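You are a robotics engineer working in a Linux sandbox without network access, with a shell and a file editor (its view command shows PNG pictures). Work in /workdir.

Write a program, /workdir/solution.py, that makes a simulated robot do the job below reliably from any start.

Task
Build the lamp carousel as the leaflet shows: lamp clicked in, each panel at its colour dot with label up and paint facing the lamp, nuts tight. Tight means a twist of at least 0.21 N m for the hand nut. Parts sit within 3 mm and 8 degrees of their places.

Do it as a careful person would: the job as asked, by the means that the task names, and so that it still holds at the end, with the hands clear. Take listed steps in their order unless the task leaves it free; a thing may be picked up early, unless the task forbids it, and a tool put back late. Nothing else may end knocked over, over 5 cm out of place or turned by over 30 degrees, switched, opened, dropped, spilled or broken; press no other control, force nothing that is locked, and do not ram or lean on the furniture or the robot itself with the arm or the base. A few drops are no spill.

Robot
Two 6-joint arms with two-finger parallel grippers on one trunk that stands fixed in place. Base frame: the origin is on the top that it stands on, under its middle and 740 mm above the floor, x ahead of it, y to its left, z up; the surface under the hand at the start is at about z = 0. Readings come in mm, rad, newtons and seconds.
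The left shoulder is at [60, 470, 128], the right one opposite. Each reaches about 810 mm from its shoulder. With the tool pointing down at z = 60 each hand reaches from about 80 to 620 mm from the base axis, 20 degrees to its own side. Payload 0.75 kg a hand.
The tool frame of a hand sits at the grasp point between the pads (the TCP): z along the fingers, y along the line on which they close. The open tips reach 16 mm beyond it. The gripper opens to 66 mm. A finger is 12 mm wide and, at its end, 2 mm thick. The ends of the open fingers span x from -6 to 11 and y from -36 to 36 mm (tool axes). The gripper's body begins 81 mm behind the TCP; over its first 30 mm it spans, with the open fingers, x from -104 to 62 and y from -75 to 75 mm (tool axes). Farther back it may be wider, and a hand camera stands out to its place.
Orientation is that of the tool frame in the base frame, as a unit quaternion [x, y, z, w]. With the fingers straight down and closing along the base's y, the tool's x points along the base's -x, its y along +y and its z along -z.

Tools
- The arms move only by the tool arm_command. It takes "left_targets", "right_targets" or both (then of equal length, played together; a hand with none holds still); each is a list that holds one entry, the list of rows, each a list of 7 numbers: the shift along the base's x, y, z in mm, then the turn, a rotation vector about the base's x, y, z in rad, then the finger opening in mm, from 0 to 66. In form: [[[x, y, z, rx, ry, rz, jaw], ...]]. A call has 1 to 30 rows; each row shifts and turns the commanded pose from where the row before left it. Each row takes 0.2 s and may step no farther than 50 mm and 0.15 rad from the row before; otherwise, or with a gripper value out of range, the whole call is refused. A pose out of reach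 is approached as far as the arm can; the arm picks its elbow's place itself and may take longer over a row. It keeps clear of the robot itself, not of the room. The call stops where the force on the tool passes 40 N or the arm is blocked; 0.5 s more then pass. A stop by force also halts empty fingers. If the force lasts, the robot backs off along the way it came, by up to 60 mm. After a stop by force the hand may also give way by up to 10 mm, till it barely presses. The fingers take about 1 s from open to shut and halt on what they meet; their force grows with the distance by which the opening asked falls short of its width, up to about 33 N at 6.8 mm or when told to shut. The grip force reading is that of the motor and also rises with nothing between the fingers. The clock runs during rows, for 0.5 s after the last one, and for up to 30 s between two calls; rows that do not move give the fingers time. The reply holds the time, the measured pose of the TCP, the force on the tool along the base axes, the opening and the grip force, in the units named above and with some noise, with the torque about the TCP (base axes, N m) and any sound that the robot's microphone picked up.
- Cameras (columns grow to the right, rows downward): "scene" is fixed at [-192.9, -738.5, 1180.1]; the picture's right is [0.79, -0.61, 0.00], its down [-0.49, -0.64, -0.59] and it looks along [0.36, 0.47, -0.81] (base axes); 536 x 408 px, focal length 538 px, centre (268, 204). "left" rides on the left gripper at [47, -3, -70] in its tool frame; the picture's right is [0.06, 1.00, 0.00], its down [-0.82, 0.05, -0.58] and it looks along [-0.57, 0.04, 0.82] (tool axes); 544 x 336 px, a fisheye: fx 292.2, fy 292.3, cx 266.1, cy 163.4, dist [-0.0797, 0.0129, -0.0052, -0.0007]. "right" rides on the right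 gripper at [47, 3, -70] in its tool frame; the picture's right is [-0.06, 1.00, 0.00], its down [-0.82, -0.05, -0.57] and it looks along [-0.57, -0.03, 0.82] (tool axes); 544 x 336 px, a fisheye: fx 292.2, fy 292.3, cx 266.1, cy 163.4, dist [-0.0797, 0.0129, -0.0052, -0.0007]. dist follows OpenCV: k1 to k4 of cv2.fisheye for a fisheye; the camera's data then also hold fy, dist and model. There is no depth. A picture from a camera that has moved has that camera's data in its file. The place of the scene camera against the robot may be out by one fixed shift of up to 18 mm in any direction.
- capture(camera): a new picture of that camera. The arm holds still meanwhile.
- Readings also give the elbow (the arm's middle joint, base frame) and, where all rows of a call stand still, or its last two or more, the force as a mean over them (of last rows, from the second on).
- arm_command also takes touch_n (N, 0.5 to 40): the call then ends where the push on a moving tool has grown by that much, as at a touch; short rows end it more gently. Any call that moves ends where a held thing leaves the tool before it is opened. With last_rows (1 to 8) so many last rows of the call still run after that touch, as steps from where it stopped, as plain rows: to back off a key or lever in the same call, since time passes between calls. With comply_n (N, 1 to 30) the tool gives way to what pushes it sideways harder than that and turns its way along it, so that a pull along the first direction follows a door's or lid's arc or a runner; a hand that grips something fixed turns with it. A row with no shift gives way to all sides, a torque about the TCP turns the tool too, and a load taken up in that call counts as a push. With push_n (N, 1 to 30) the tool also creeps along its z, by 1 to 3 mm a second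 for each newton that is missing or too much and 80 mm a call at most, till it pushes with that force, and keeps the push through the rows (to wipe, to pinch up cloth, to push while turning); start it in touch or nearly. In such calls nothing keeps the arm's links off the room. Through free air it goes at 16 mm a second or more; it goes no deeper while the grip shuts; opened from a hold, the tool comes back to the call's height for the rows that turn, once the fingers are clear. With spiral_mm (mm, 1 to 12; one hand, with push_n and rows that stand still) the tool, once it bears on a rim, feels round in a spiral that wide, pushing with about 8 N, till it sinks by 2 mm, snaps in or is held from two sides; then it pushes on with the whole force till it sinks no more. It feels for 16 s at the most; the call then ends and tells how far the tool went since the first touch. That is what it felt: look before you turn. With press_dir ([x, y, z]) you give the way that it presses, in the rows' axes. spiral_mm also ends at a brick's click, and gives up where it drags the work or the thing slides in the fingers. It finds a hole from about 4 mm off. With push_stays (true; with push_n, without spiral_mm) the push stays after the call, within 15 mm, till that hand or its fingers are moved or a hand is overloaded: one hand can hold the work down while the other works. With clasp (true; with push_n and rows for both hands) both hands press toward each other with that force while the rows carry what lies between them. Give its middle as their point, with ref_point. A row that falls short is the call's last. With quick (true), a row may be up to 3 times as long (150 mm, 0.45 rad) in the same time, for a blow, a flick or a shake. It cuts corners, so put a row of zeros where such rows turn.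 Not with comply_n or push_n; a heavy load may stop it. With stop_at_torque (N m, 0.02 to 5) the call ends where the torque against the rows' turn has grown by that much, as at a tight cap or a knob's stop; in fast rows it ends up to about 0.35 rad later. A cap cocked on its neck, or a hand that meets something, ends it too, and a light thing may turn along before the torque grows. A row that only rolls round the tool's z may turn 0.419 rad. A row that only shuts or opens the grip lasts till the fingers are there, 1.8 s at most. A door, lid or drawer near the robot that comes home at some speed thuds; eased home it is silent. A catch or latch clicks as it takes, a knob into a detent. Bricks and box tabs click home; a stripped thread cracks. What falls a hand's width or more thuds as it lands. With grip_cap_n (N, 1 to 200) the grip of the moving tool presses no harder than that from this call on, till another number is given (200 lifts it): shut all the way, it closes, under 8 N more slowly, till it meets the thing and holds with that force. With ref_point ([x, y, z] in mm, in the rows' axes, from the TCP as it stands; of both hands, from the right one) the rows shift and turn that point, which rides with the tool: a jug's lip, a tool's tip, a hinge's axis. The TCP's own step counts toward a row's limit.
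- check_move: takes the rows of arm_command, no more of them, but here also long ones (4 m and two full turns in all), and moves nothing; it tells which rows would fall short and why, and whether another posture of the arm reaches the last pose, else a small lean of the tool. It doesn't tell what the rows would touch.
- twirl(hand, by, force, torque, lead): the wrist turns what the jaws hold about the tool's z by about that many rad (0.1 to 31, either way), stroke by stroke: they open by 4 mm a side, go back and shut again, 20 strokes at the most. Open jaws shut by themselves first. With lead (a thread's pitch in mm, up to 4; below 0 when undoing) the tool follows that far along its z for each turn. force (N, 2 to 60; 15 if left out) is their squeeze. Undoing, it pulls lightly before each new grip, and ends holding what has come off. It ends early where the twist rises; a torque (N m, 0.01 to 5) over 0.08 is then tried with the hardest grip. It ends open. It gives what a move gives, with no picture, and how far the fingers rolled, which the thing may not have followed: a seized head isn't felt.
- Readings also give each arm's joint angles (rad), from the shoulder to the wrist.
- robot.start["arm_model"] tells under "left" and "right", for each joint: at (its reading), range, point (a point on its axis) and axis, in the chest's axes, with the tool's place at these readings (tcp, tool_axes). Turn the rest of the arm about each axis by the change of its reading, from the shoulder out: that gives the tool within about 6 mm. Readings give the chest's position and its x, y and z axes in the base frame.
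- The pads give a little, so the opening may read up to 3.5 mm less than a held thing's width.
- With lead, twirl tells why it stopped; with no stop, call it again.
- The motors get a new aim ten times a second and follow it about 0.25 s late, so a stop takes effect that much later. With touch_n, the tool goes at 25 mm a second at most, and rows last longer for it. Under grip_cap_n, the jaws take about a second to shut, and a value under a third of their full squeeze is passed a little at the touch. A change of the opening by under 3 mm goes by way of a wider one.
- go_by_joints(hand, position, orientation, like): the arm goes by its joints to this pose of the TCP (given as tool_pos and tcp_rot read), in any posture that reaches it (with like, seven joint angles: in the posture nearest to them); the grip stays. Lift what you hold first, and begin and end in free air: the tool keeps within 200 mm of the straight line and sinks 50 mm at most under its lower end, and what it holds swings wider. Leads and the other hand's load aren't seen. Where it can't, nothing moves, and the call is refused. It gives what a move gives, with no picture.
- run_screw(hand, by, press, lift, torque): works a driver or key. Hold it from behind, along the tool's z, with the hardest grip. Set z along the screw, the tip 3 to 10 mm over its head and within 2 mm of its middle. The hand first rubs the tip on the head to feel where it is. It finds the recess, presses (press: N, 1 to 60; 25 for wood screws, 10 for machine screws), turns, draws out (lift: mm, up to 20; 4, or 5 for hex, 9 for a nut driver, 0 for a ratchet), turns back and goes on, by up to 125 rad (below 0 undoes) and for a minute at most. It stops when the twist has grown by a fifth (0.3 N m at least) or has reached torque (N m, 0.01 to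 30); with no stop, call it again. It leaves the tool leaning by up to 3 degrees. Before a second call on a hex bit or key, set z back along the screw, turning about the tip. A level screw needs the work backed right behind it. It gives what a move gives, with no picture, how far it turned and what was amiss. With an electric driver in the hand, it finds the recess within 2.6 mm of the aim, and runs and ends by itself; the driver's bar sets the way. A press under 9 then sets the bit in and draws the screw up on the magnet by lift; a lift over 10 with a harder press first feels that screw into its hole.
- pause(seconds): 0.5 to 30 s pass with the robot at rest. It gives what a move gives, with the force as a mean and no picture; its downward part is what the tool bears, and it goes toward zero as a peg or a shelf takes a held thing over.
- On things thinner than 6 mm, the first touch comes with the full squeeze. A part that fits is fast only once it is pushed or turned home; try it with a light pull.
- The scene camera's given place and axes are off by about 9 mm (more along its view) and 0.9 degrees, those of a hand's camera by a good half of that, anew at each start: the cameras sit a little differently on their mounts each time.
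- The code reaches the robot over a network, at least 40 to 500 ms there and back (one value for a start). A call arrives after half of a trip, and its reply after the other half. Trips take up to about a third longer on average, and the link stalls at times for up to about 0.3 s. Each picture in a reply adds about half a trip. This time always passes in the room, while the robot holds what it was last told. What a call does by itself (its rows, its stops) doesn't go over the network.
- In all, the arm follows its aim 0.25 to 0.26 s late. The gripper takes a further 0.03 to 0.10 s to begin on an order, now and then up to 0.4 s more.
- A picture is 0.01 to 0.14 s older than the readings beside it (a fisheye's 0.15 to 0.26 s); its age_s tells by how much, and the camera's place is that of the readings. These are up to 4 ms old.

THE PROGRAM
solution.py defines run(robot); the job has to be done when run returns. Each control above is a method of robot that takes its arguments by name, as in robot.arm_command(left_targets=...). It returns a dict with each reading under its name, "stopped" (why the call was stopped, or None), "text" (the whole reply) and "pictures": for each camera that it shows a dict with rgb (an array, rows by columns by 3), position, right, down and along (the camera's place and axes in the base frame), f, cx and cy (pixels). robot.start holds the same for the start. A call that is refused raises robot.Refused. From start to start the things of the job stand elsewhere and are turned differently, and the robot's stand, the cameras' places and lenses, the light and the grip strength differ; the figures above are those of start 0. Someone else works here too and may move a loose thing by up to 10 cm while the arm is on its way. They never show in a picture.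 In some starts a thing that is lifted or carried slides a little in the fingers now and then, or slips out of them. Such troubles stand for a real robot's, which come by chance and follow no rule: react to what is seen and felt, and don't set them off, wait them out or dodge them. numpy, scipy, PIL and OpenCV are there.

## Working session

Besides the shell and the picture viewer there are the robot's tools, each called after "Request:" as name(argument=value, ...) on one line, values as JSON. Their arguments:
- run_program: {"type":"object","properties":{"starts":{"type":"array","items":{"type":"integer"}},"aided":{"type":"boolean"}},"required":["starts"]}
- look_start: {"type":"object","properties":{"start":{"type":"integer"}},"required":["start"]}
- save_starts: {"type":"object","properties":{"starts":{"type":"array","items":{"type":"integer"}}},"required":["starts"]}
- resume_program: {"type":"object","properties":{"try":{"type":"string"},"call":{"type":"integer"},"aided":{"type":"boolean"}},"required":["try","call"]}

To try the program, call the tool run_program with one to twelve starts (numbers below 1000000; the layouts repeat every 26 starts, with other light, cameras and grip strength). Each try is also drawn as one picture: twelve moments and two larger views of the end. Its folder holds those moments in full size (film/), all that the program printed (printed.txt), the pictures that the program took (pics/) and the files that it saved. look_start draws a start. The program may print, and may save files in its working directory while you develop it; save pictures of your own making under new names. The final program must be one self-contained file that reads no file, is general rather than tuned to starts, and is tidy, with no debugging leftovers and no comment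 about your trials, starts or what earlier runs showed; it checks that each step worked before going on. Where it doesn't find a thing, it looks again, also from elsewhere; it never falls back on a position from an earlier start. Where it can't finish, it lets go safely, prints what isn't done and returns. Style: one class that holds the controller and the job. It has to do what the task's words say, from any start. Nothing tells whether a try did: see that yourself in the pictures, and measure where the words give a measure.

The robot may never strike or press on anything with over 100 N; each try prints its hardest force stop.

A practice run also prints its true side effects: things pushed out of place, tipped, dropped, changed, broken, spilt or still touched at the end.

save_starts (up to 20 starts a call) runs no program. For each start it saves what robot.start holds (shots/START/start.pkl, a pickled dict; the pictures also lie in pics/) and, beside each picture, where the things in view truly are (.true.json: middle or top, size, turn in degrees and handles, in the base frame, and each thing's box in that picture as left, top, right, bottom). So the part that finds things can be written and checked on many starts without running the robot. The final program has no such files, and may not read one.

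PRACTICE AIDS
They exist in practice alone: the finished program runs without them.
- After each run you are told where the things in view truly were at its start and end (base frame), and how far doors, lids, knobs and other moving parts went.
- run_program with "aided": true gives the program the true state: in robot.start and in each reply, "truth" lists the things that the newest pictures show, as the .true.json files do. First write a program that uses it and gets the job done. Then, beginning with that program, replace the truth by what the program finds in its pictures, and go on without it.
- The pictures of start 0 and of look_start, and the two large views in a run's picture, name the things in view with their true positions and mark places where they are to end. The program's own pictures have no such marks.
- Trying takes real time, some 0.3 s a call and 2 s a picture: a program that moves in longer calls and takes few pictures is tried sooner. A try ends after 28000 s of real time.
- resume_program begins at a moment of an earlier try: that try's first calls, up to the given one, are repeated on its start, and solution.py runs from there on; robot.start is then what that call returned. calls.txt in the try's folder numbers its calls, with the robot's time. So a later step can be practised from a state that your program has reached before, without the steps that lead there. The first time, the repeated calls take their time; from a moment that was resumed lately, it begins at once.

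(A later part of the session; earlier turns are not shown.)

```bash
cd /workdir && cat src/c_parts.py
```

```text
# ---------------------------------------------------------------- the parts
# A part's frame lies at the middle of its underside. The base's x points to the yellow dot, a panel's x out of its back.

PLATE, HUB_TOP, SOCKET_TOP, HOLDER_TOP, RING_TOP, ROD_TOP = 16.0, 24.0, 30.0, 32.0, 144.0, 153.0
ROD_CIRCLE, PAINT_TOP = 93.0, 100.0
SLOTS = {colour: spin(2, k * 60 * DEG) @ shift(78, 0, PLATE) for k, colour in enumerate(HUES)}
RODS = [spin(2, angle * DEG) @ shift(ROD_CIRCLE, 0, 0) for angle in (30, 150, 270)]
DOT = np.array([18., 0, 0])
ALL_TURNS = spin(2, np.arange(24) * 15 * DEG)
SHEET = spin(1, 30 * DEG)
HOLDER = box((-5.45, 5.45), (-28.9, 28.9), (0, HOLDER_TOP - PLATE))
RACK_SLOTS = [shift(x, y, 8) for x, y in product((-38, 38), (62, 0, -62))]
RACK_PEGS = [shift(0, y, 6) for y in (78, 26, -26, -78)]
SOLIDS = {
    "base": [drum(107, 0, PLATE), drum(20, PLATE, HUB_TOP), drum(11.75, PLATE, SOCKET_TOP),
             *copies(SLOTS.values(), HOLDER), *copies(RODS, drum(4, PLATE, ROD_TOP))],
    "leaflet": [box((0, 190), (-212, 212), (0, 3)), *placed(SHEET, [box((-6, 12), (-216, 216), (0, 305))])],
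    "panel rack": [box((-57, 57), (-91, 91), (0, 8)), *copies(RACK_SLOTS, HOLDER)],
    "lamp rack": [box((-25, 25), (-102, 102), (0, 6)), *placed(RACK_PEGS[0], [drum(9, 0, 14)]), *copies(RACK_PEGS[1:], drum(4, 0, 30))],
    "ring stand": [box((-104, 104), (-8, 8), (0, 14)), box((-8, 8), (-104, 104), (0, 14))],
    "lamp": [drum(3, 0, 126), drum(7, 14, 110)],
    "narrow tube": [drum(15, 0, 114)],
    "wide tube": [drum(23.5, 0, 114)],
    "lid": [drum(20, 0, 7), drum(25, 7, 17)],
    "panel": [box((-1.5, 1.5), (-25, 25), (0, 120))],
    "spacer": [drum(7, 0, 122)],
    "ring": copies(spin(2, np.arange(12) * 30 * DEG), box((66, 102), (-20, 20), (0, 6))),
    "nut": [drum(7.3, 0, 5), drum(13, 5, 16)],
}


def base_edges(eye):
    out = [rim(107, PLATE, "not mat", 72), rim(11.75, SOCKET_TOP, "light", 24), rim(-4.1, SOCKET_TOP - 1, "light", 12),
           end_arc(eye, 19.9, HUB_TOP, 1, "dark", 30)]
    for slot in SLOTS.values():
        local = apply(inverse(slot), eye)
        holder = box_outline(local, HOLDER, "dark", 5)
        edges = [holder[holder[:, 2] > 4], rim(8.25, 0, "vivid", 16, DOT[:2])]
        for side in (-1, 1):
            if -side * local[0] > -0.3 * local[2] and abs(local[0]) < 0.9 * local[2]:
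                edges.append(line((side * 2.6, -22, 13.9), (side * 2.6, 22, 13.9), side * X, "dark", 8))
        out.append(moved(slot, np.vstack(edges)))
    return np.vstack(out)


def panel_rack_edges(eye):
    return box_outline(eye, SOLIDS["panel rack"][0], "dark", 5)


def lamp_rack_edges(eye):
    return box_outline(eye, SOLIDS["lamp rack"][0], "dark", 5)


def lamp_edges(eye):
    return np.vstack([flanks(eye, 2.9, 111, 124, "warm", 6), end_arc(eye, 2.3, 125.7, 1, "warm", 10),
                      flanks(eye, 3.8, 2, 13, "warm", 8), end_arc(eye, 2.8, 0, -1, "warm", 12),
                      flanks(eye, 5.6, 28, 92, ("not mat", "light"), 20),
                      drum_outline(eye, 6.8, 93.5, 109.3, EITHER, 14, 5), drum_outline(eye, 6.8, 14.7, 26.5, EITHER, 14, 5)])


def narrow_tube_edges(eye):
    return drum_outline(eye, 14.7, 0, 114, "glassy", 40, 26)


def wide_tube_edges(eye):
    return drum_outline(eye, 23.5, 0, 114, "warm", 48, 26)


def lid_edges(eye):
    face = rim(-15, 0, EITHER, 40) if eye[2] < 0 else end_arc(eye, 4.4, 16, -1, "dark", 16)
    return np.vstack([drum_outline(eye, 24.8, 7.3, 16.8, ("light", "dull"), 60, 3), face])


def panel_edges(eye):
    edges = box_outline(eye, SOLIDS["panel"][0], EITHER, 4, creases=True)
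    if eye[0] > -0.2 * length(eye - 60 * Z):
        return edges
    corners, paint = np.array([(-1.5, -25, 0), (-1.5, 25, 0), (-1.5, 25, PAINT_TOP), (-1.5, -25, PAINT_TOP)]), ("vivid", "dark")
    return np.vstack([edges[edges[:, 2] > PAINT_TOP + 2], *(line(corners[k - 1], corners[k], way, paint, count) for k, way, count in
                                                  zip(range(4), (-Y, -Z, Y, Z), (24, 12, 24, 12)))])


def spacer_edges(eye):
    return drum_outline(eye, 7, 0, 122, "blue", 24, 28)


def ring_edges(eye):
    inner = rim(-66, 6, "red", 60)
    inner[facing(inner, eye), 2] = 0
    return np.vstack([drum_outline(eye, 104, 0, 6, "red", 90, 0), inner, *(rim(-5, 5, "red", 14, rod[:2, 3]) for rod in RODS)])


def nut_edges(eye):
    """The outline of the star-shaped knob, and of its collar when seen from the side."""
    star, out = spin(2, np.arange(16) * np.pi / 8)[:, :3, 0] * np.tile((14, 11.8), 8)[:, None], []
    for start, end in zip(star, np.roll(star, -1, 0)):
        up = -1 if (eye @ unit(start + end) > 13) == (eye[2] > 16) else 1
        level = (10.5 + 5.5 * up) * Z
        out.append(line(start + level, end + level, unit(np.cross(end - start, Z)) + 0.3 * up * Z, "dark", 3, 0.2))
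    bearings, elevation = wrapped(heading(star - eye) - heading(-eye)), np.arctan2(abs(eye[2] - 10), length(eye[:2]))
    if elevation < 75 * DEG:
        out += [line(tip + 5 * Z, tip + 16 * Z, unit(tip), "dark", 6, 0.15) for tip in star[[bearings.argmin(), bearings.argmax()]]]
    if elevation < 35 * DEG:
        out += [flanks(eye, 7.3, 0, 4, "dark", 3), end_arc(eye, 7.3, 0, -1, "dark", 20)]
    return np.vstack(out)


def finger_edges(opening):
    out = []
    for side in (-1, 1):
        back, front, far, side_low, side_high = np.array(
            [(-2, -0.08, 16), (7.8, -0.04, 16), (-20.6, 5.1, -35), (7.8, 1.9, 16), (18.9, 26.3, -40)]) * (1, side, 1) + side * opening / 2 * Y
        out += [line(back, far, -X, "dark", 24), line(back, front, Z, "dark", 8, 0.2), line(side_low, side_high, (1, 0.3 * side, 0.3), "dark", 20)]
    return np.vstack(out)


EDGES = {"base": base_edges, "panel rack": panel_rack_edges, "lamp rack": lamp_rack_edges, "lamp": lamp_edges,
         "narrow tube": narrow_tube_edges, "wide tube": wide_tube_edges, "lid": lid_edges, "panel": panel_edges,
         "spacer": spacer_edges, "ring": ring_edges, "nut": nut_edges}


def clarity(kind, eye):
    """How well a thing's edges can be told from this side. A panel shows best by its paint, and worst edge-on."""
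    return np.interp(unit(eye)[0], (-0.25, -0.15, 0.15, 0.3), (1, 0.1, 0.1, 0.4)) if kind == "panel" else 1


def circles(radii, heights, count=12):
    return np.vstack([rim(radius, height, "light", count)[:, :3] for radius, height in product(radii, heights)])


def lattice(xs, ys, zs):
    return np.array(list(product(xs, ys, zs)), float)


def fringe(x, y, z):
    """Points round a rectangle."""
    return np.vstack([lattice((-x, x), np.linspace(-y, y, 14), [z]), lattice(np.linspace(-x, x, int(14 * x / y)), (-y, y), [z])])


# By what a thing is first found: groups of points that show a tint, and the turns that have to be tried.
MARKS = {
    "base": ([("white", circles((35, 55, 100), [PLATE])), ("mat", circles([118], [0], 36)),
              ("black", np.vstack([apply(slot, lattice([0], (-22, -8, 8, 22), [12])) for slot in SLOTS.values()]))], (0, 60, 4)),
    "leaflet": ([("white", apply(SHEET, np.vstack([lattice([0], np.linspace(-200, 200, 15), [12]), lattice([0], (-202, 202), range(30, 160, 20))]))),
                 ("mat", np.vstack([lattice([-10], np.linspace(-200, 200, 15), [0]), lattice(range(0, 70, 10), (-222, 222), [0])]))], (-40, 40, 2)),
    "panel rack": ([("black", fringe(51, 85, 8)), ("mat", fringe(67, 101, 0))], (0, 180, 3)),
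    "lamp rack": ([("black", fringe(19, 96, 6)), ("mat", fringe(35, 112, 0)), ("blue", lattice([0], (-78, -26, 26), (40, 70, 100))),
                   ("black", lattice((-18, 18), (66, 80, 94), [6])), ("mat", lattice((-15, 0, 15), (-114, -130), [0]))], (0, 360, 3)),
    "ring": ([("red", circles((72, 98), [6], 18)), ("mat", circles([116], [0], 24))], (0, 1, 1)),
    "ring stand": ([(tint, np.vstack(apply(ALL_TURNS[::6], lattice((35, 45, 55), (-aside, aside), [12])))) for tint, aside in (("black", 5), ("mat", 16))], (0, 90, 3)),
    "narrow tube": ([("glassy", circles([9], (12, 40, 72, 104), 6)), ("mat", circles([24], [0]))], (0, 1, 1)),
    "wide tube": ([("amber", circles([16], (12, 40, 72, 104), 6)), ("mat", circles([33], [0]))], (0, 1, 1)),
    "lid": ([("white", circles((12, 20), [16])), ("mat", circles([36], [0]))], (0, 1, 1)),
    "nut": ([("black", circles([8], [12], 8)), ("mat", circles([23], [4]))], (0, 1, 1)),
}
TINT_OF = {"base": "pale", "leaflet": "motley", "panel rack": "black", "lamp rack": "black", "ring stand": "black", "lamp": "pale",
           "narrow tube": "glassy", "wide tube": "amber", "lid": "pale", "panel": "pale", "spacer": "blue", "ring": "red", "nut": "black"}
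MIDDLE = {"lamp": 60, "narrow tube": 57, "wide tube": 57, "lid": 12, "panel": 60, "spacer": 61, "ring": 3, "nut": 10.5}
EITHER_WAY_UP, SQUAT = ("narrow tube", "wide tube", "spacer", "ring"), ("lid", "nut")
ATTITUDES = np.array([spin(2, yaw * DEG) @ spin(1, lean * DEG) for lean in range(0, 181, 45)
                      for yaw in (range(0, 360, 45) if lean % 180 else (0, 15, 30))])
PANEL_CORNERS = np.array([(0, -25, -60), (0, 25, -60), (0, 25, 60), (0, -25, 60)])
PANEL_BORDER = np.vstack([np.linspace(PANEL_CORNERS[k - 1], PANEL_CORNERS[k], count, endpoint=False) for k, count in enumerate((10, 5, 10, 5))])


def flips_about(middle):
    """A part as it is, and turned upside down about this height."""
    return shift(0, 0, middle) @ spin(0, np.array([0, np.pi])) @ shift(0, 0, -middle)


def tumbled(kind, aside, turn):
    """Doubt about a part that may lie in any way."""
    about = adjoint(shift(0, 0, MIDDLE[kind]))
    small = 3 if kind in SQUAT else 1
    return about @ spread(aside, aside, aside, small * turn, small * turn, {"panel": turn, "nut": 0.2, "ring": turn}.get(kind, 1e-4)) @ about.T


ROBOT_SOLIDS = [drum(55, 0, 60), drum(38, 0, 120), *placed(shift(0, 0, 100) @ spin(1, -18 * DEG), [drum(30, 0, 700)]),
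                *(solid for place in SHOULDER.values() for solid in placed(shift(*place[:2], 0), [drum(112, 0, 22), drum(76, 0, 190)]))]


# ---------------------------------------------------------------- how the parts are held

PINCH, HOVER, LOOSELY = np.array([2.0, 0, 10.0]), 45, 6
SHIFTED = spread(5, 5, 0.02, 1e-4, 1e-4, 0.05)
# A panel has play in its slot. If it leans at all, the least jolt may tip it so far that it is out of its place.
UPRIGHT, TIPPED = 0.8 * DEG, 3 * DEG
LEANS = np.array([0, 8, 16, 24, 32, 40, 50, -10, -20, -30, -40]) * DEG


def steepness(tools):
    """Above zero where a tool points down enough. High above the table it may lie level."""
    return np.clip((tools[..., 2, 3] - 240) / 100, -0.4, 0.15) - tools[..., 2, 2]


def grips(places, yaws=(0,), leans=LEANS):
    """Tool poses in a part's frame that pinch it at one of these places."""
    return np.array([place @ pointing(yaw, lean) @ pose(place=-PINCH) for place, yaw, lean in product(places, yaws, leans)])


def holding(width, gap, force, options, turns=ALL_TURNS):
    """How wide a part is in the fingers, the gap on each side before they shut, and the turns that leave it alike."""
    return Record(width=width, opening=min(66, width + 2 * gap), force=force, grips=options, turns=turns)


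ACROSS = (90 * DEG, -90 * DEG)
HOLDS = {
    "lamp": holding(14, 10, 200, grips([shift(0, 0, 101)])),
    "narrow tube": holding(30, 10, 20, grips([shift(0, 0, 100)])),
    "wide tube": holding(47, 10, 20, grips([shift(0, 0, 100)])),
    "lid": holding(50, 8, 20, grips([shift(0, 0, 12)])),
    "panel": holding(3, 10, 200, grips([shift(0, y, 108) for y in (0, -10, 10)], ACROSS), ALL_TURNS[:1]),
    "spacer": holding(14, 6, 200, grips([shift(0, 0, 106)])),
    "ring": holding(38, 10, 200, grips(ALL_TURNS @ shift(85, 0, -2), ACROSS, LEANS[[0, 2, 4, 8]]), ALL_TURNS[::8]),
    "nut": holding(26, 9, 200, grips([shift(-1, 0, 11)], leans=np.array([0, 4, 8, 12, 16, 24, 32, 42, -12, -24]) * DEG)),
}


@lru_cache(maxsize=None)
def any_holds(kind):
    """Every way to pinch a part that keeps it clear of the palm. The lamp is only held by its caps."""
    usual, leans = HOLDS[kind], np.arange(-180, 180, 15) * DEG
    heights = {"lamp": (21, 101), "lid": [12], "nut": [11], "ring": [2]}.get(kind, np.linspace(14, 2 * MIDDLE[kind] - 14, 5))
    ways = [(usual.width, grips(shift(0, 0, heights), heading(ALL_TURNS[:, :3, 0]), leans))]
    if kind == "panel":
        by_edges = [grips(shift(0, 0, heights), (roll, roll + np.pi), leans) @ shift(0, 0, 25 * abs(roll)) for roll in (0, -0.17, 0.17, -0.35, 0.35)]
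        ways = [(50, np.vstack(by_edges)), (3, grips(pose(place=lattice([0], (-13, 0, 13), heights)), ACROSS, leans))]
    elif kind == "ring":
        ways = [(usual.width, usual.grips @ shift(0, 0, -4))]
    return [holding(width, 8, usual.force, options[hand_gaps(options, width, SOLIDS[kind], False) > 8]) for width, options in ways]


# A nut runs down its rod by this many rad. The wrist's axis meets the pads at SPINDLE, and the hand sweeps SWEEP round it.
THREAD_START, LEAD, RUN_DOWN, TIGHT = 151.6, 1.25 / (2 * np.pi), 38.0, 0.21
SPINDLE, SWEEP = np.array([1.6, 0, 10.0]), [drum(75, -84, -43), drum(124, -160, -79), drum(42, -245, -105)]


# Ever wider searches for a part in the fingers: the share of its edges that has to fit, and the play allowed.
SLIPS = ((0.45, (3, 0.7, 0.05, 0.01)), (0.5, (4, 0.7, 0.25, 0.01)), (0.6, (4, 3, 0.1, 0.1)), (0.6, (12, 0.7, 0.25, 0.01)))
# Where a part that has caught on its opening is tried next.
FEELERS = np.array([(0, 0), (0, 0), (0, 0), (0.8, 0), (-0.8, 0), (0, 0), (0, 1), (0, -1), (0, 0), (1.5, 1), (-1.5, -1), (1.5, -1), (-1.5, 1)])


def seat_on(parent, local, *gates, lean=np.inf, near=3, slack=0):
    """A place for a part: the heights at which it passes an opening on its way down, and how far the tool may lean.

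    The part may be let go once it is this near. Where a part has fallen, the fingertips may meet the table up to slack
    before they are fully round it.
    """
    return Record(parent=parent, local=local, gates=gates, lean=lean, near=near, slack=slack)


# ---------------------------------------------------------------- the table

CELL = 4.0
TABLE = (250, -70), (370, 560)
ROOM_WALLS = [box((640, 1000), (-900, 900), (0, 200))]
UNSEEN_WALLS = ROOM_WALLS + [box((-150, 640), (-640, 430), (0, 156)), box((470, 640), (-340, 220), (0, 275))]
# Where a hand looks over the table from, round after round: x, y to its own side, turn towards the middle and lean.
OVERLOOKS = (((230, 430, 90, -10), (120, 300, 20, -5), (300, 180, 70, 0), (330, 260, 150, -10)),
             ((400, 400, 40, -5), (60, 230, 80, 0), (180, 130, 10, -5), (260, 420, -40, -10)),
             ((330, 330, 0, -15), (40, 260, 0, 10), (380, 260, 110, -15), (200, 250, 120, -10)))

STANDS_ALONE = ("narrow tube", "wide tube", "lid", "nut")
STEPS = ["lamp", "narrow tube", "wide tube", "lid", "blue panel", "yellow panel", "red panel", "orange panel", "green panel",
         "purple panel", *["spacer"] * 3, "ring", *["nut"] * 3, "last look"]
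```

```bash
cd /workdir && cat src/d_core.py
```

```text
class Builder:
    """Keeps track of the arms and the parts, moves the arms, and does the job."""

    def __init__(self, robot):
        self.robot, self.rng = robot, np.random.default_rng(0)
        self.cov, self.things, self.arms = np.zeros((0, 0)), [], {}
        self.walls, self.base, self.stand, self.move, self.reply = UNSEEN_WALLS, None, None, None, robot.start
        self.clicked, self.nudged, self.fell_at, self.unseen = False, False, None, 0
        self.idling, self.misfits, self.to_do = [], [], list(STEPS)
        for side in SHOULDER:
            tool = self.tool_reading(robot.start, side)
            joints = solve_joints(side, tool)[0]
            arm = self.arms[side] = Record(
                kind="hand", name=side, side=np.sign(SHOULDER[side][1]), index=self.new_states(ARM_SIGMA), errors=np.zeros(24),
                joints=joints, command=tool, in_step=False, lag=np.zeros(6), opening=robot.start[side + "_width"], jaw=66.0,
                held=None, hold=None, mat=MAT, mount=inverse(tool) @ self.camera_reading(robot.start["pictures"][side]))
            arm.camera = Record(kind="camera", parent=arm, local=arm.mount, index=self.new_states(MOUNT_SIGMA))
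        self.left, self.right = self.arms.values()

    # ------------------------------------------------------------ what is believed

    def new_states(self, sigma):
        count = len(self.cov)
        self.cov = np.pad(self.cov, (0, len(sigma)))
        self.cov[count:, count:] = np.diag(np.square(sigma))
        return slice(count, len(self.cov))

    def add(self, kind, local, sigma, parent=None, name=None):
        thing = Record(kind=kind, name=name or kind, parent=parent, local=local, index=self.new_states(sigma))
        self.things.append(thing)
        return thing

    def assume(self, thing, parent, local, sigma):
        """Forgets what was known of a thing's pose and gives it a new one."""
        thing.parent, thing.local = parent, local
        self.cov[thing.index] = self.cov[:, thing.index] = 0
        self.loosen(thing, spread(*sigma))

    def loosen(self, thing, doubt):
        self.cov[thing.index, thing.index] += doubt

    def attach(self, thing, parent):
        """Lets a thing ride with another one from now on."""
        frame, slopes = self.frame(thing), self.relative_slopes(thing, parent)
        thing.parent, thing.local = parent, inverse(self.frame(parent)) @ frame
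        self.cov[thing.index] = slopes @ self.cov
        self.cov[:, thing.index] = self.cov @ slopes.T

    def frame(self, thing):
        if thing is None:
            return np.eye(4)
        if thing.kind == "hand":
            return chain(thing.name, thing.joints, thing.errors)[-1]
        return self.frame(thing.parent) @ thing.local

    def relative(self, thing, other):
        return inverse(self.frame(other)) @ self.frame(thing)

    def slopes(self, thing):
        """How each error in the filter twists a thing, in the robot's base frame."""
        if thing is None:
            return np.zeros((6, len(self.cov)))
        if thing.kind == "hand":
            frames, out = chain(thing.name, thing.joints, thing.errors), self.slopes(None)
            out[:, thing.index] = np.hstack([adjoint(frames[0]), joint_twists(frames), adjoint(frames[2])[:, :3],
                                             adjoint(frames[3])[:, :3], adjoint(frames[7])])
            return out
        out = self.slopes(thing.parent)
        out[:, thing.index] += adjoint(self.frame(thing))
        return out

    def relative_slopes(self, thing, other):
        return adjoint(inverse(self.frame(thing))) @ (self.slopes(thing) - self.slopes(other))

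    def doubt(self, thing, other):
        """The covariance of a thing's pose against another's, in the thing's axes."""
        slopes = self.relative_slopes(thing, other)
        out = slopes @ self.cov @ slopes.T
        return (out + out.T) / 2 + np.diag(np.repeat([0.1, 0.001], 3) ** 2)

    def correct(self, thing, other, twist, news):
        """Takes in a finding, with information news, that has moved a thing by this twist against another."""
        prior, goal = self.doubt(thing, other), self.relative(thing, other) @ from_twist(twist)
        gain = np.linalg.solve(prior, self.relative_slopes(thing, other) @ self.cov).T
        for share in (1, 0.7):
            change = gain @ to_twist(inverse(self.relative(thing, other)) @ goal) * share
            for arm in self.arms.values():
                arm.errors = arm.errors + change[arm.index]
            for each in self.things + [self.left.camera, self.right.camera]:
                each.local = each.local @ from_twist(change[each.index])
            if length(twist[3:]) < 0.01:
                break
        self.cov -= gain @ (prior - np.linalg.inv(np.linalg.inv(prior) + news)) @ gain.T
        self.cov = (self.cov + self.cov.T) / 2

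    def constrain(self, thing, other, twist, slopes, sigma):
        """Takes in that these measures of a thing's twist against another should come out as those of the twist given."""
        weighted = np.atleast_2d(slopes) / np.reshape(sigma, (-1, 1))
        news = weighted.T @ weighted
        self.correct(thing, other, np.linalg.solve(np.linalg.inv(self.doubt(thing, other)) + news, news @ twist), news)

    def solids(self, skip=(), cameras=False):
        """Everything that takes up room, in the base frame; for cameras, everything that hides something."""
        out = [] if cameras else ROBOT_SOLIDS + self.walls
        for thing in self.things:
            if not any(thing is each for each in skip):
                out += placed(self.frame(thing), SOLIDS[thing.kind])
        for arm in self.arms.values():
            if not any(arm is each for each in skip):
                frames = chain(arm.name, arm.joints, arm.errors)
                out += placed(frames[7], hand_solids(arm.opening) + finger_solids(arm.opening)) + placed(frames[3], [drum(48, -40, 340)])
        return out

    # ------------------------------------------------------------ seeing

    @staticmethod
    def camera_reading(picture):
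        axes = np.array([picture["right"], picture["down"], picture["along"]]).T
        return pose(Rotation.from_matrix(axes).as_matrix(), picture["position"])

    def snap(self, arm):
        """A picture from a hand's camera, with the fingers masked."""
        picture = self.robot.capture(camera=arm.name)["pictures"][arm.name]
        arm.joints = solve_joints(arm.name, self.camera_reading(picture) @ inverse(arm.mount))[0]
        return self.prepare(arm, picture)

    def prepare(self, arm, picture):
        arm.mat = mat_colour(picture["rgb"], arm.mat)
        shot = develop(picture, arm.mat)
        shot.arm, shot.joints = arm, [each.joints for each in self.arms.values()]
        if arm.held is None and arm.opening > 15:
            self.see(shot, arm, 0.6)
        shot.free &= ~self.finger_mask(shot, arm.opening)
        if arm.opening > 60:
            arm.window = Record(lens=picture, free=shot.free)
        return shot

    def finger_mask(self, shot, opening):
        mask, back = np.zeros(shot.free.shape, np.uint8), inverse(shot.arm.camera.local)
        for side in (-1, 1):
            corners = np.array([(-28, 7.2, -55), (-11.3, 2.5, -9.5), (-2, 0, 16), (7.8, 0, 16), (7.8, 1.9, 16), (13.4, 14.1, -12), (17.5, 23.3, -33)])
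            outline = project(shot.lens, apply(back, (corners + opening / 2 * Y) * (1, side, 1)))
            border = shot.lens["cx"] + side * 400
            cv2.fillPoly(mask, [np.round(np.vstack([outline, (border, outline[-1, 1] - 28), (border, 500)])).astype(np.int32)], 1)
        return cv2.dilate(mask, np.ones((9, 9), np.uint8)) > 0

    def visible_edges(self, thing, camera, others):
        """The edges of a thing that a camera at this pose would have in its line of sight."""
        frame = self.frame(thing)
        eye = apply(inverse(frame), camera[:3, 3])
        edges = EDGES[thing.kind](eye)
        own = hidden(eye, edges[:, :3], SOLIDS[thing.kind], -2.2)
        return edges[~(own | hidden(camera[:3, 3], apply(frame, edges[:, :3]), others, 0.8))]

    def match(self, shot, thing, slack=0):
        """The best match of a thing's edges in a picture, or None if too little of it is in view."""
        camera = shot.arm.camera
        frame, prior = self.relative(thing, camera), self.doubt(thing, camera) + slack
        if thing.kind == "hand":
            edges = finger_edges(thing.opening)
        else:
            edges = self.visible_edges(thing, self.frame(camera), self.solids((thing, shot.arm), cameras=True))
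        edges = edges[in_view(shot, project(shot.lens, apply(frame, edges[:, :3])))]
        if len(edges) < 12:
            return None
        tries = [fine_match(shot, edges, frame, prior, twist, (3, 2, 2)) for twist in rough_matches(shot, edges, frame, prior, self.rng)]
        best = max(tries, key=lambda found: found.score)
        best.edges = edges
        return best

    def see(self, shot, thing, least=0.5, slack=None):
        """Corrects the filter by a thing in a picture, allowing for the slack if it fits much better so.

        Tells whether it was found, or None if too little of it is in view.
        """
        found = self.match(shot, thing)
        if found is None:
            return None
        if slack is not None and (found.share < 0.7 or found.surprise > 14):
            wider = self.match(shot, thing, slack)
            if wider.share > least + 0.05 and wider.surprise < 16 and wider.score > found.score + 7:
                self.loosen(thing, slack)
                found = wider
        if found.share < least or found.surprise > 30:
            return False if len(found.edges) > 25 else None
        self.correct(thing, shot.arm.camera, found.twist, found.news)
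        return True

    # ------------------------------------------------------------ moving

    @staticmethod
    def tool_reading(reply, side):
        return pose(Rotation.from_quat(reply[side + "_tcp_rot"]).as_matrix(), reply[side + "_tool_pos"])

    def read(self, reply):
        self.reply = reply
        self.clicked |= any(sound in str(reply.get("heard")) for sound in ("snap", "click"))
        for arm in self.arms.values():
            arm.opening = reply[arm.name + "_width"]
            self.set_joints(arm, solve_joints(arm.name, self.tool_reading(reply, arm.name))[0])

    def set_joints(self, arm, joints):
        """The farther an arm has moved, the less is known of its remaining error."""
        travel, arm.joints = length((joints - arm.joints) * (1.5, 1.5, 1, 1, 1, 0.4)), joints
        if travel > 0.004:
            keep, drift = np.exp(-0.02 - travel / 0.6), slice(arm.index.start + DRIFT.start, arm.index.stop)
            arm.errors[DRIFT] *= keep
            self.cov[drift] *= keep
            self.cov[:, drift] *= keep
            self.cov[drift, drift] += np.diag(ARM_SIGMA[DRIFT] ** 2) * (1 - keep ** 2)

    def send(self, arm, commands, free=True, **options):
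        """Commands a hand through these poses. In free air the outcome teaches how the joints lag."""
        rows = []
        for command in commands:
            last = rows[-1] if rows else arm.command
            twist = to_twist(inverse(last) @ within_reach(arm.name, command))
            count = 1 + int(max(length(twist[:3]) / 48, length(twist[3:]) / 0.145))
            rows += [last @ from_twist(twist * (k + 1) / count) for k in range(count)]
        for first in range(0, len(rows), 30):
            path, steps = [arm.command], []
            for row in rows[first:first + 30]:
                # The robot adds up rounded steps, so the same is done here.
                way = (row - path[-1])[:3, 3].round(1)
                turn = Rotation.from_matrix(row[:3, :3] @ path[-1][:3, :3].T).as_rotvec(degrees=True).round(2) * DEG
                path.append(pose(Rotation.from_rotvec(turn).as_matrix() @ path[-1][:3, :3], path[-1][:3, 3] + way))
                steps.append([*way.tolist(), *turn.tolist(), arm.jaw])
            before, arm.command = arm.joints, path[-1]
            self.read(self.robot.arm_command(**{arm.name + "_targets": [steps]}, **options))
            if self.reply["stopped"] or any("out of reach" in key for key in self.reply):
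                self.lose_commands()
                if arm.held and "left the tool" in str(self.reply["stopped"]):
                    self.lose(arm)
                raise RuntimeError(f"the {arm.name} arm stopped: {self.reply['stopped'] or 'out of reach'}")
            self.learn_lag(arm, before, solve_joints(arm.name, np.array(path))[0], np.array(steps)[:, 3:6].any(), free)

    def learn_lag(self, arm, joints, aims, turned, free):
        """Each joint trails its aim by its sag and its friction; what that doesn't explain is kept for the next short move."""
        sag, friction = trailing(arm.name, aims)
        arm.lag = arm.lag * (0 if turned else 0.83)
        for rest, width in zip(aims[1:] - sag[1:] - arm.lag, friction[1:]):
            joints = np.clip(joints, rest - width, rest + width)
        arm.lag += 0.6 * free * (joints - arm.joints)

    def lose_commands(self):
        """After a stop the robot's commands are the poses that it measured then, which are only roughly known."""
        for arm in self.arms.values():
            arm.command, arm.in_step = chain(arm.name, arm.joints + 0.5 * trailing(arm.name, arm.joints)[0])[-1], False

    def regain_command(self, arm):
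        """Once a hand is in free air, gives the robot its command as a whole pose, so that it is known again."""
        if not arm.in_step and self.room(arm, arm.joints, self.solids((arm, arm.held))) > 15:
            with suppress(self.robot.Refused):
                self.read(self.robot.go_by_joints(hand=arm.name, position=arm.command[:3, 3].tolist(),
                                                  orientation=Rotation.from_matrix(arm.command[:3, :3]).as_quat().tolist()))
                arm.in_step = not self.reply["stopped"]

    def slide(self, arm, way, point=(0, 0, 0), pace=12.0, free=True):
        """Shifts a point of the tool frame along a straight line."""
        count = max(2, int(np.ceil(length(way) / pace)))
        self.trace(arm, np.outer(np.arange(1, count + 1) / count, way), point, free)

    def trace(self, arm, offsets, point, free):
        """Leads a point of the tool frame through these offsets, without turning, making up for the joints' friction."""
        command, joints, commands = arm.command, arm.joints, []
        for target in apply(self.frame(arm), point) + offsets:
            frames = chain(arm.name, joints, arm.errors)
            place, twists = apply(frames[-1], point), joint_twists(frames)
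            effect = twists[:3] + np.cross(twists[3:].T, place).T
            step, (sag, friction) = target - place, trailing(arm.name, joints)
            for _ in range(2):
                command = pose(place=step) @ command
                aims = solve_joints(arm.name, pose(place=np.vstack([np.zeros(3), 0.01 * np.eye(3)])) @ command)[0]
                rest, slope = aims[0] - sag - 0.83 * arm.lag - joints, (aims[1:] - aims[0]).T / 0.01
                step = np.zeros(3)
                for _ in range(60):
                    lead = rest + slope @ step
                    change = lead - np.clip(lead, -friction, friction)
                    miss = target - place - effect @ change
                    if miss @ miss < 0.1 ** 2:
                        break
                    step = np.clip(step + 0.7 * miss, -20, 20)
            command, joints = pose(place=step) @ command, joints + change
            commands.append(command)
        self.send(arm, commands + [command], free)

    def push(self, arm, way, pace=3.0):
        """Shifts only the command, so that the arm presses with about a newton for each mm that it can't follow."""
        count = max(1, int(np.ceil(length(way) / pace)))
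        self.send(arm, [pose(place=way * (k + 1) / count) @ arm.command for k in range(count)], free=False)

    def settle(self, arm, goal, point=(0, 0, 0), within=0.5, tries=5):
        """Brings a point of the tool frame to a place. The height counts less."""
        for _ in range(tries):
            miss = goal - apply(self.frame(arm), point)
            if length(miss * (1, 1, 0.3)) < within:
                break
            self.slide(arm, miss, point)
            if length(miss) > 6.5 and (goal - apply(self.frame(arm), point)) @ miss > 0.85 * miss @ miss:
                raise RuntimeError(f"something is in the way of the {arm.name} hand")

    def set_jaw(self, arm, jaw, force=200):
        arm.jaw = float(np.clip(jaw, 0, 66))
        self.send(arm, [arm.command], free=False, grip_cap_n=force)

    def joints_for(self, arm, tools):
        """The joint readings at which the hand truly has these poses, and how far from its limits the arm is then."""
        guess = tools
        for _ in range(3):
            joints = solve_joints(arm.name, guess)[0]
            guess = tools @ inverse(chain(arm.name, joints, arm.errors)[-1]) @ chain(arm.name, joints)[-1]
        joints, stretch = solve_joints(arm.name, guess)
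        return joints, np.minimum(stretch - 4, 100 * np.minimum(joints - JOINT_LOW, JOINT_HIGH - joints).min(-1))

    def room(self, arm, joints, solids, opening=None, load=None):
        """The least gap between a hand, with its forearm and the balls that it carries, and the solids."""
        opening = max(arm.jaw, arm.opening * bool(arm.held)) if opening is None else opening
        own = np.vstack([finger_balls(opening), balls(hand_solids(opening))] + ([] if load is None else [load]))
        frames = chain(arm.name, joints, arm.errors)
        centres = np.concatenate([apply(frames[7], own[:, :3]), apply(frames[3], np.outer((150, 200, 250, 300), Z))], -2)
        return clearance(centres, np.r_[own[:, 3], [45] * 4], solids)

    def travel(self, arm, tool, optional=False):
        """Takes a hand to a pose through free air. Unless that is optional, the other arm makes way. Tells whether there was a way."""
        self.regain_command(arm)
        path = self.route(arm, tool)
        if path is None and not optional and self.park(self.other(arm), optional=True):
            path = self.route(arm, tool)
        if path is None:
            if optional:
                return False
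            self.misfits.append((arm.name, tool))
            raise RuntimeError(f"the {arm.name} arm has no free way")
        steps = []
        for a, b in zip(path, path[1:]):
            fine = np.linspace(a, b, 60)
            tools = chain(arm.name, fine)[-1]
            turns = Rotation.from_matrix(tools[1:, :3, :3] @ np.swapaxes(tools[:-1, :3, :3], 1, 2)).magnitude()
            effort = np.r_[0, np.cumsum(np.maximum(length(np.diff(tools[:, :3, 3], axis=0)) / 30, turns / 0.1))] + np.arange(60) * 1e-6
            count = int(effort[-1]) + 3
            done = np.cumsum(np.minimum(1, (np.minimum(np.arange(count), np.arange(count)[::-1]) + 1) / 2.5))
            leg = np.interp(done / done[-1] * effort[-1], effort, np.linspace(0, 1, 60))[:, None] * (b - a) + a
            sag, friction = trailing(arm.name, leg)
            steps.append(leg + sag + friction * np.clip((b - a) / 0.004, -1, 1))
        self.send(arm, chain(arm.name, np.vstack(steps + [steps[-1][-1:]]))[-1])
        self.regain_command(arm)
        return True

    def route(self, arm, tool):
        """A chain of free straight legs in joint space, found by growing a tree of legs from each end; or None."""
        start, (goal, reach), solids = arm.joints, self.joints_for(arm, tool), self.solids((arm, arm.held))
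        load = balls(placed(arm.held.local, SOLIDS[arm.held.kind])) if arm.held else None
        if min(reach, self.room(arm, goal, self.solids((arm, *self.things)), load=load)) < -3:
            return None
        ends, weights = np.array([start, goal]), np.array([550, 500, 400, 250, 250, 90])
        end_tools, end_room = chain(arm.name, ends, arm.errors)[-1], self.room(arm, ends, solids, load=load)

        def free_share(a, b):
            """How much of a leg keeps the margin, which is narrower near the ends."""
            shares = np.linspace(0, 1, int(length((a - b) * weights) / 9) + 3)[1:]
            for part in np.array_split(shares, 1 + len(shares) // 16):
                joints = a + part[:, None] * (b - a)
                tools = chain(arm.name, joints, arm.errors)[-1]
                away = length((tools[:, None, :3, 3] - end_tools[:, :3, 3]) * (1, 1, 0.15))
                need = np.minimum(margin, (end_room - 1.5 + margin / 130 * away).min(1))
                clear = (self.room(arm, joints, solids, load=load) > need) & (steepness(tools) > -0.1)
                if not clear.all():
                    return max(part[clear.argmin()] - 2 * shares[0], 0)
            return 1

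        def grow(tree, target):
            path = min(tree, key=lambda each: length((each[-1] - target) * weights))
            share = free_share(path[-1], target)
            if share > 0:
                path = path + [path[-1] + share * (target - path[-1])]
                tree.append(path)
            return path, share

        def shortened(path):
            for k in range(len(path) - 2, 0, -1):
                if free_share(path[k - 1], path[k + 1]) == 1:
                    del path[k]
            return path

        for margin, count in ((22, 80), (12, 160), (6, 400)):
            if free_share(start, goal) == 1:
                return ends
            trees = [[start]], [[goal]]
            for k, target in enumerate(self.waypoints(arm, ends, count)):
                path = grow(trees[k % 2], target)[0]
                rest, share = grow(trees[1 - k % 2], path[-1])
                if share == 1:
                    path = shortened(shortened(path + rest[-2::-1]))
                    return path[::-1] if k % 2 else path
        return None

    def waypoints(self, arm, ends, count):
        """Postures to try on the way: above and behind each of the two ends in turn, then random ones."""
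        lifts = [shift(0, 0, up) @ chain(arm.name, ends)[-1] @ shift(0, 0, -back) for up, back in ((30, 0), (70, 0), (120, 0), (0, 60), (170, 0))]
        share, size = np.clip(self.rng.uniform(-0.7, 1.7, (count, 1)), 0, 1), self.rng.uniform(0.2, 1, (count, 1))
        tools = chain(arm.name, ends[0] + share * (ends[1] - ends[0]))[-1]
        inward = unit((SHOULDER[arm.name] - tools[:, :3, 3]) * (1, 1, 0))
        offsets = size * (self.rng.normal(size=(count, 3)) * 70 + 190 * Z + inward * self.rng.uniform(-40, 200, (count, 1)))
        joints = solve_joints(arm.name, np.vstack([*lifts, pose(place=offsets) @ tools]))[0]
        joints[-count:] += size * self.rng.normal(size=(count, 6)) * (0, 0, 0, 0.2, 0.25, 0.3)
        return np.clip(joints, np.maximum(JOINT_LOW, (-9, -9, 0.55, -9, -9, -9)), JOINT_HIGH)
```

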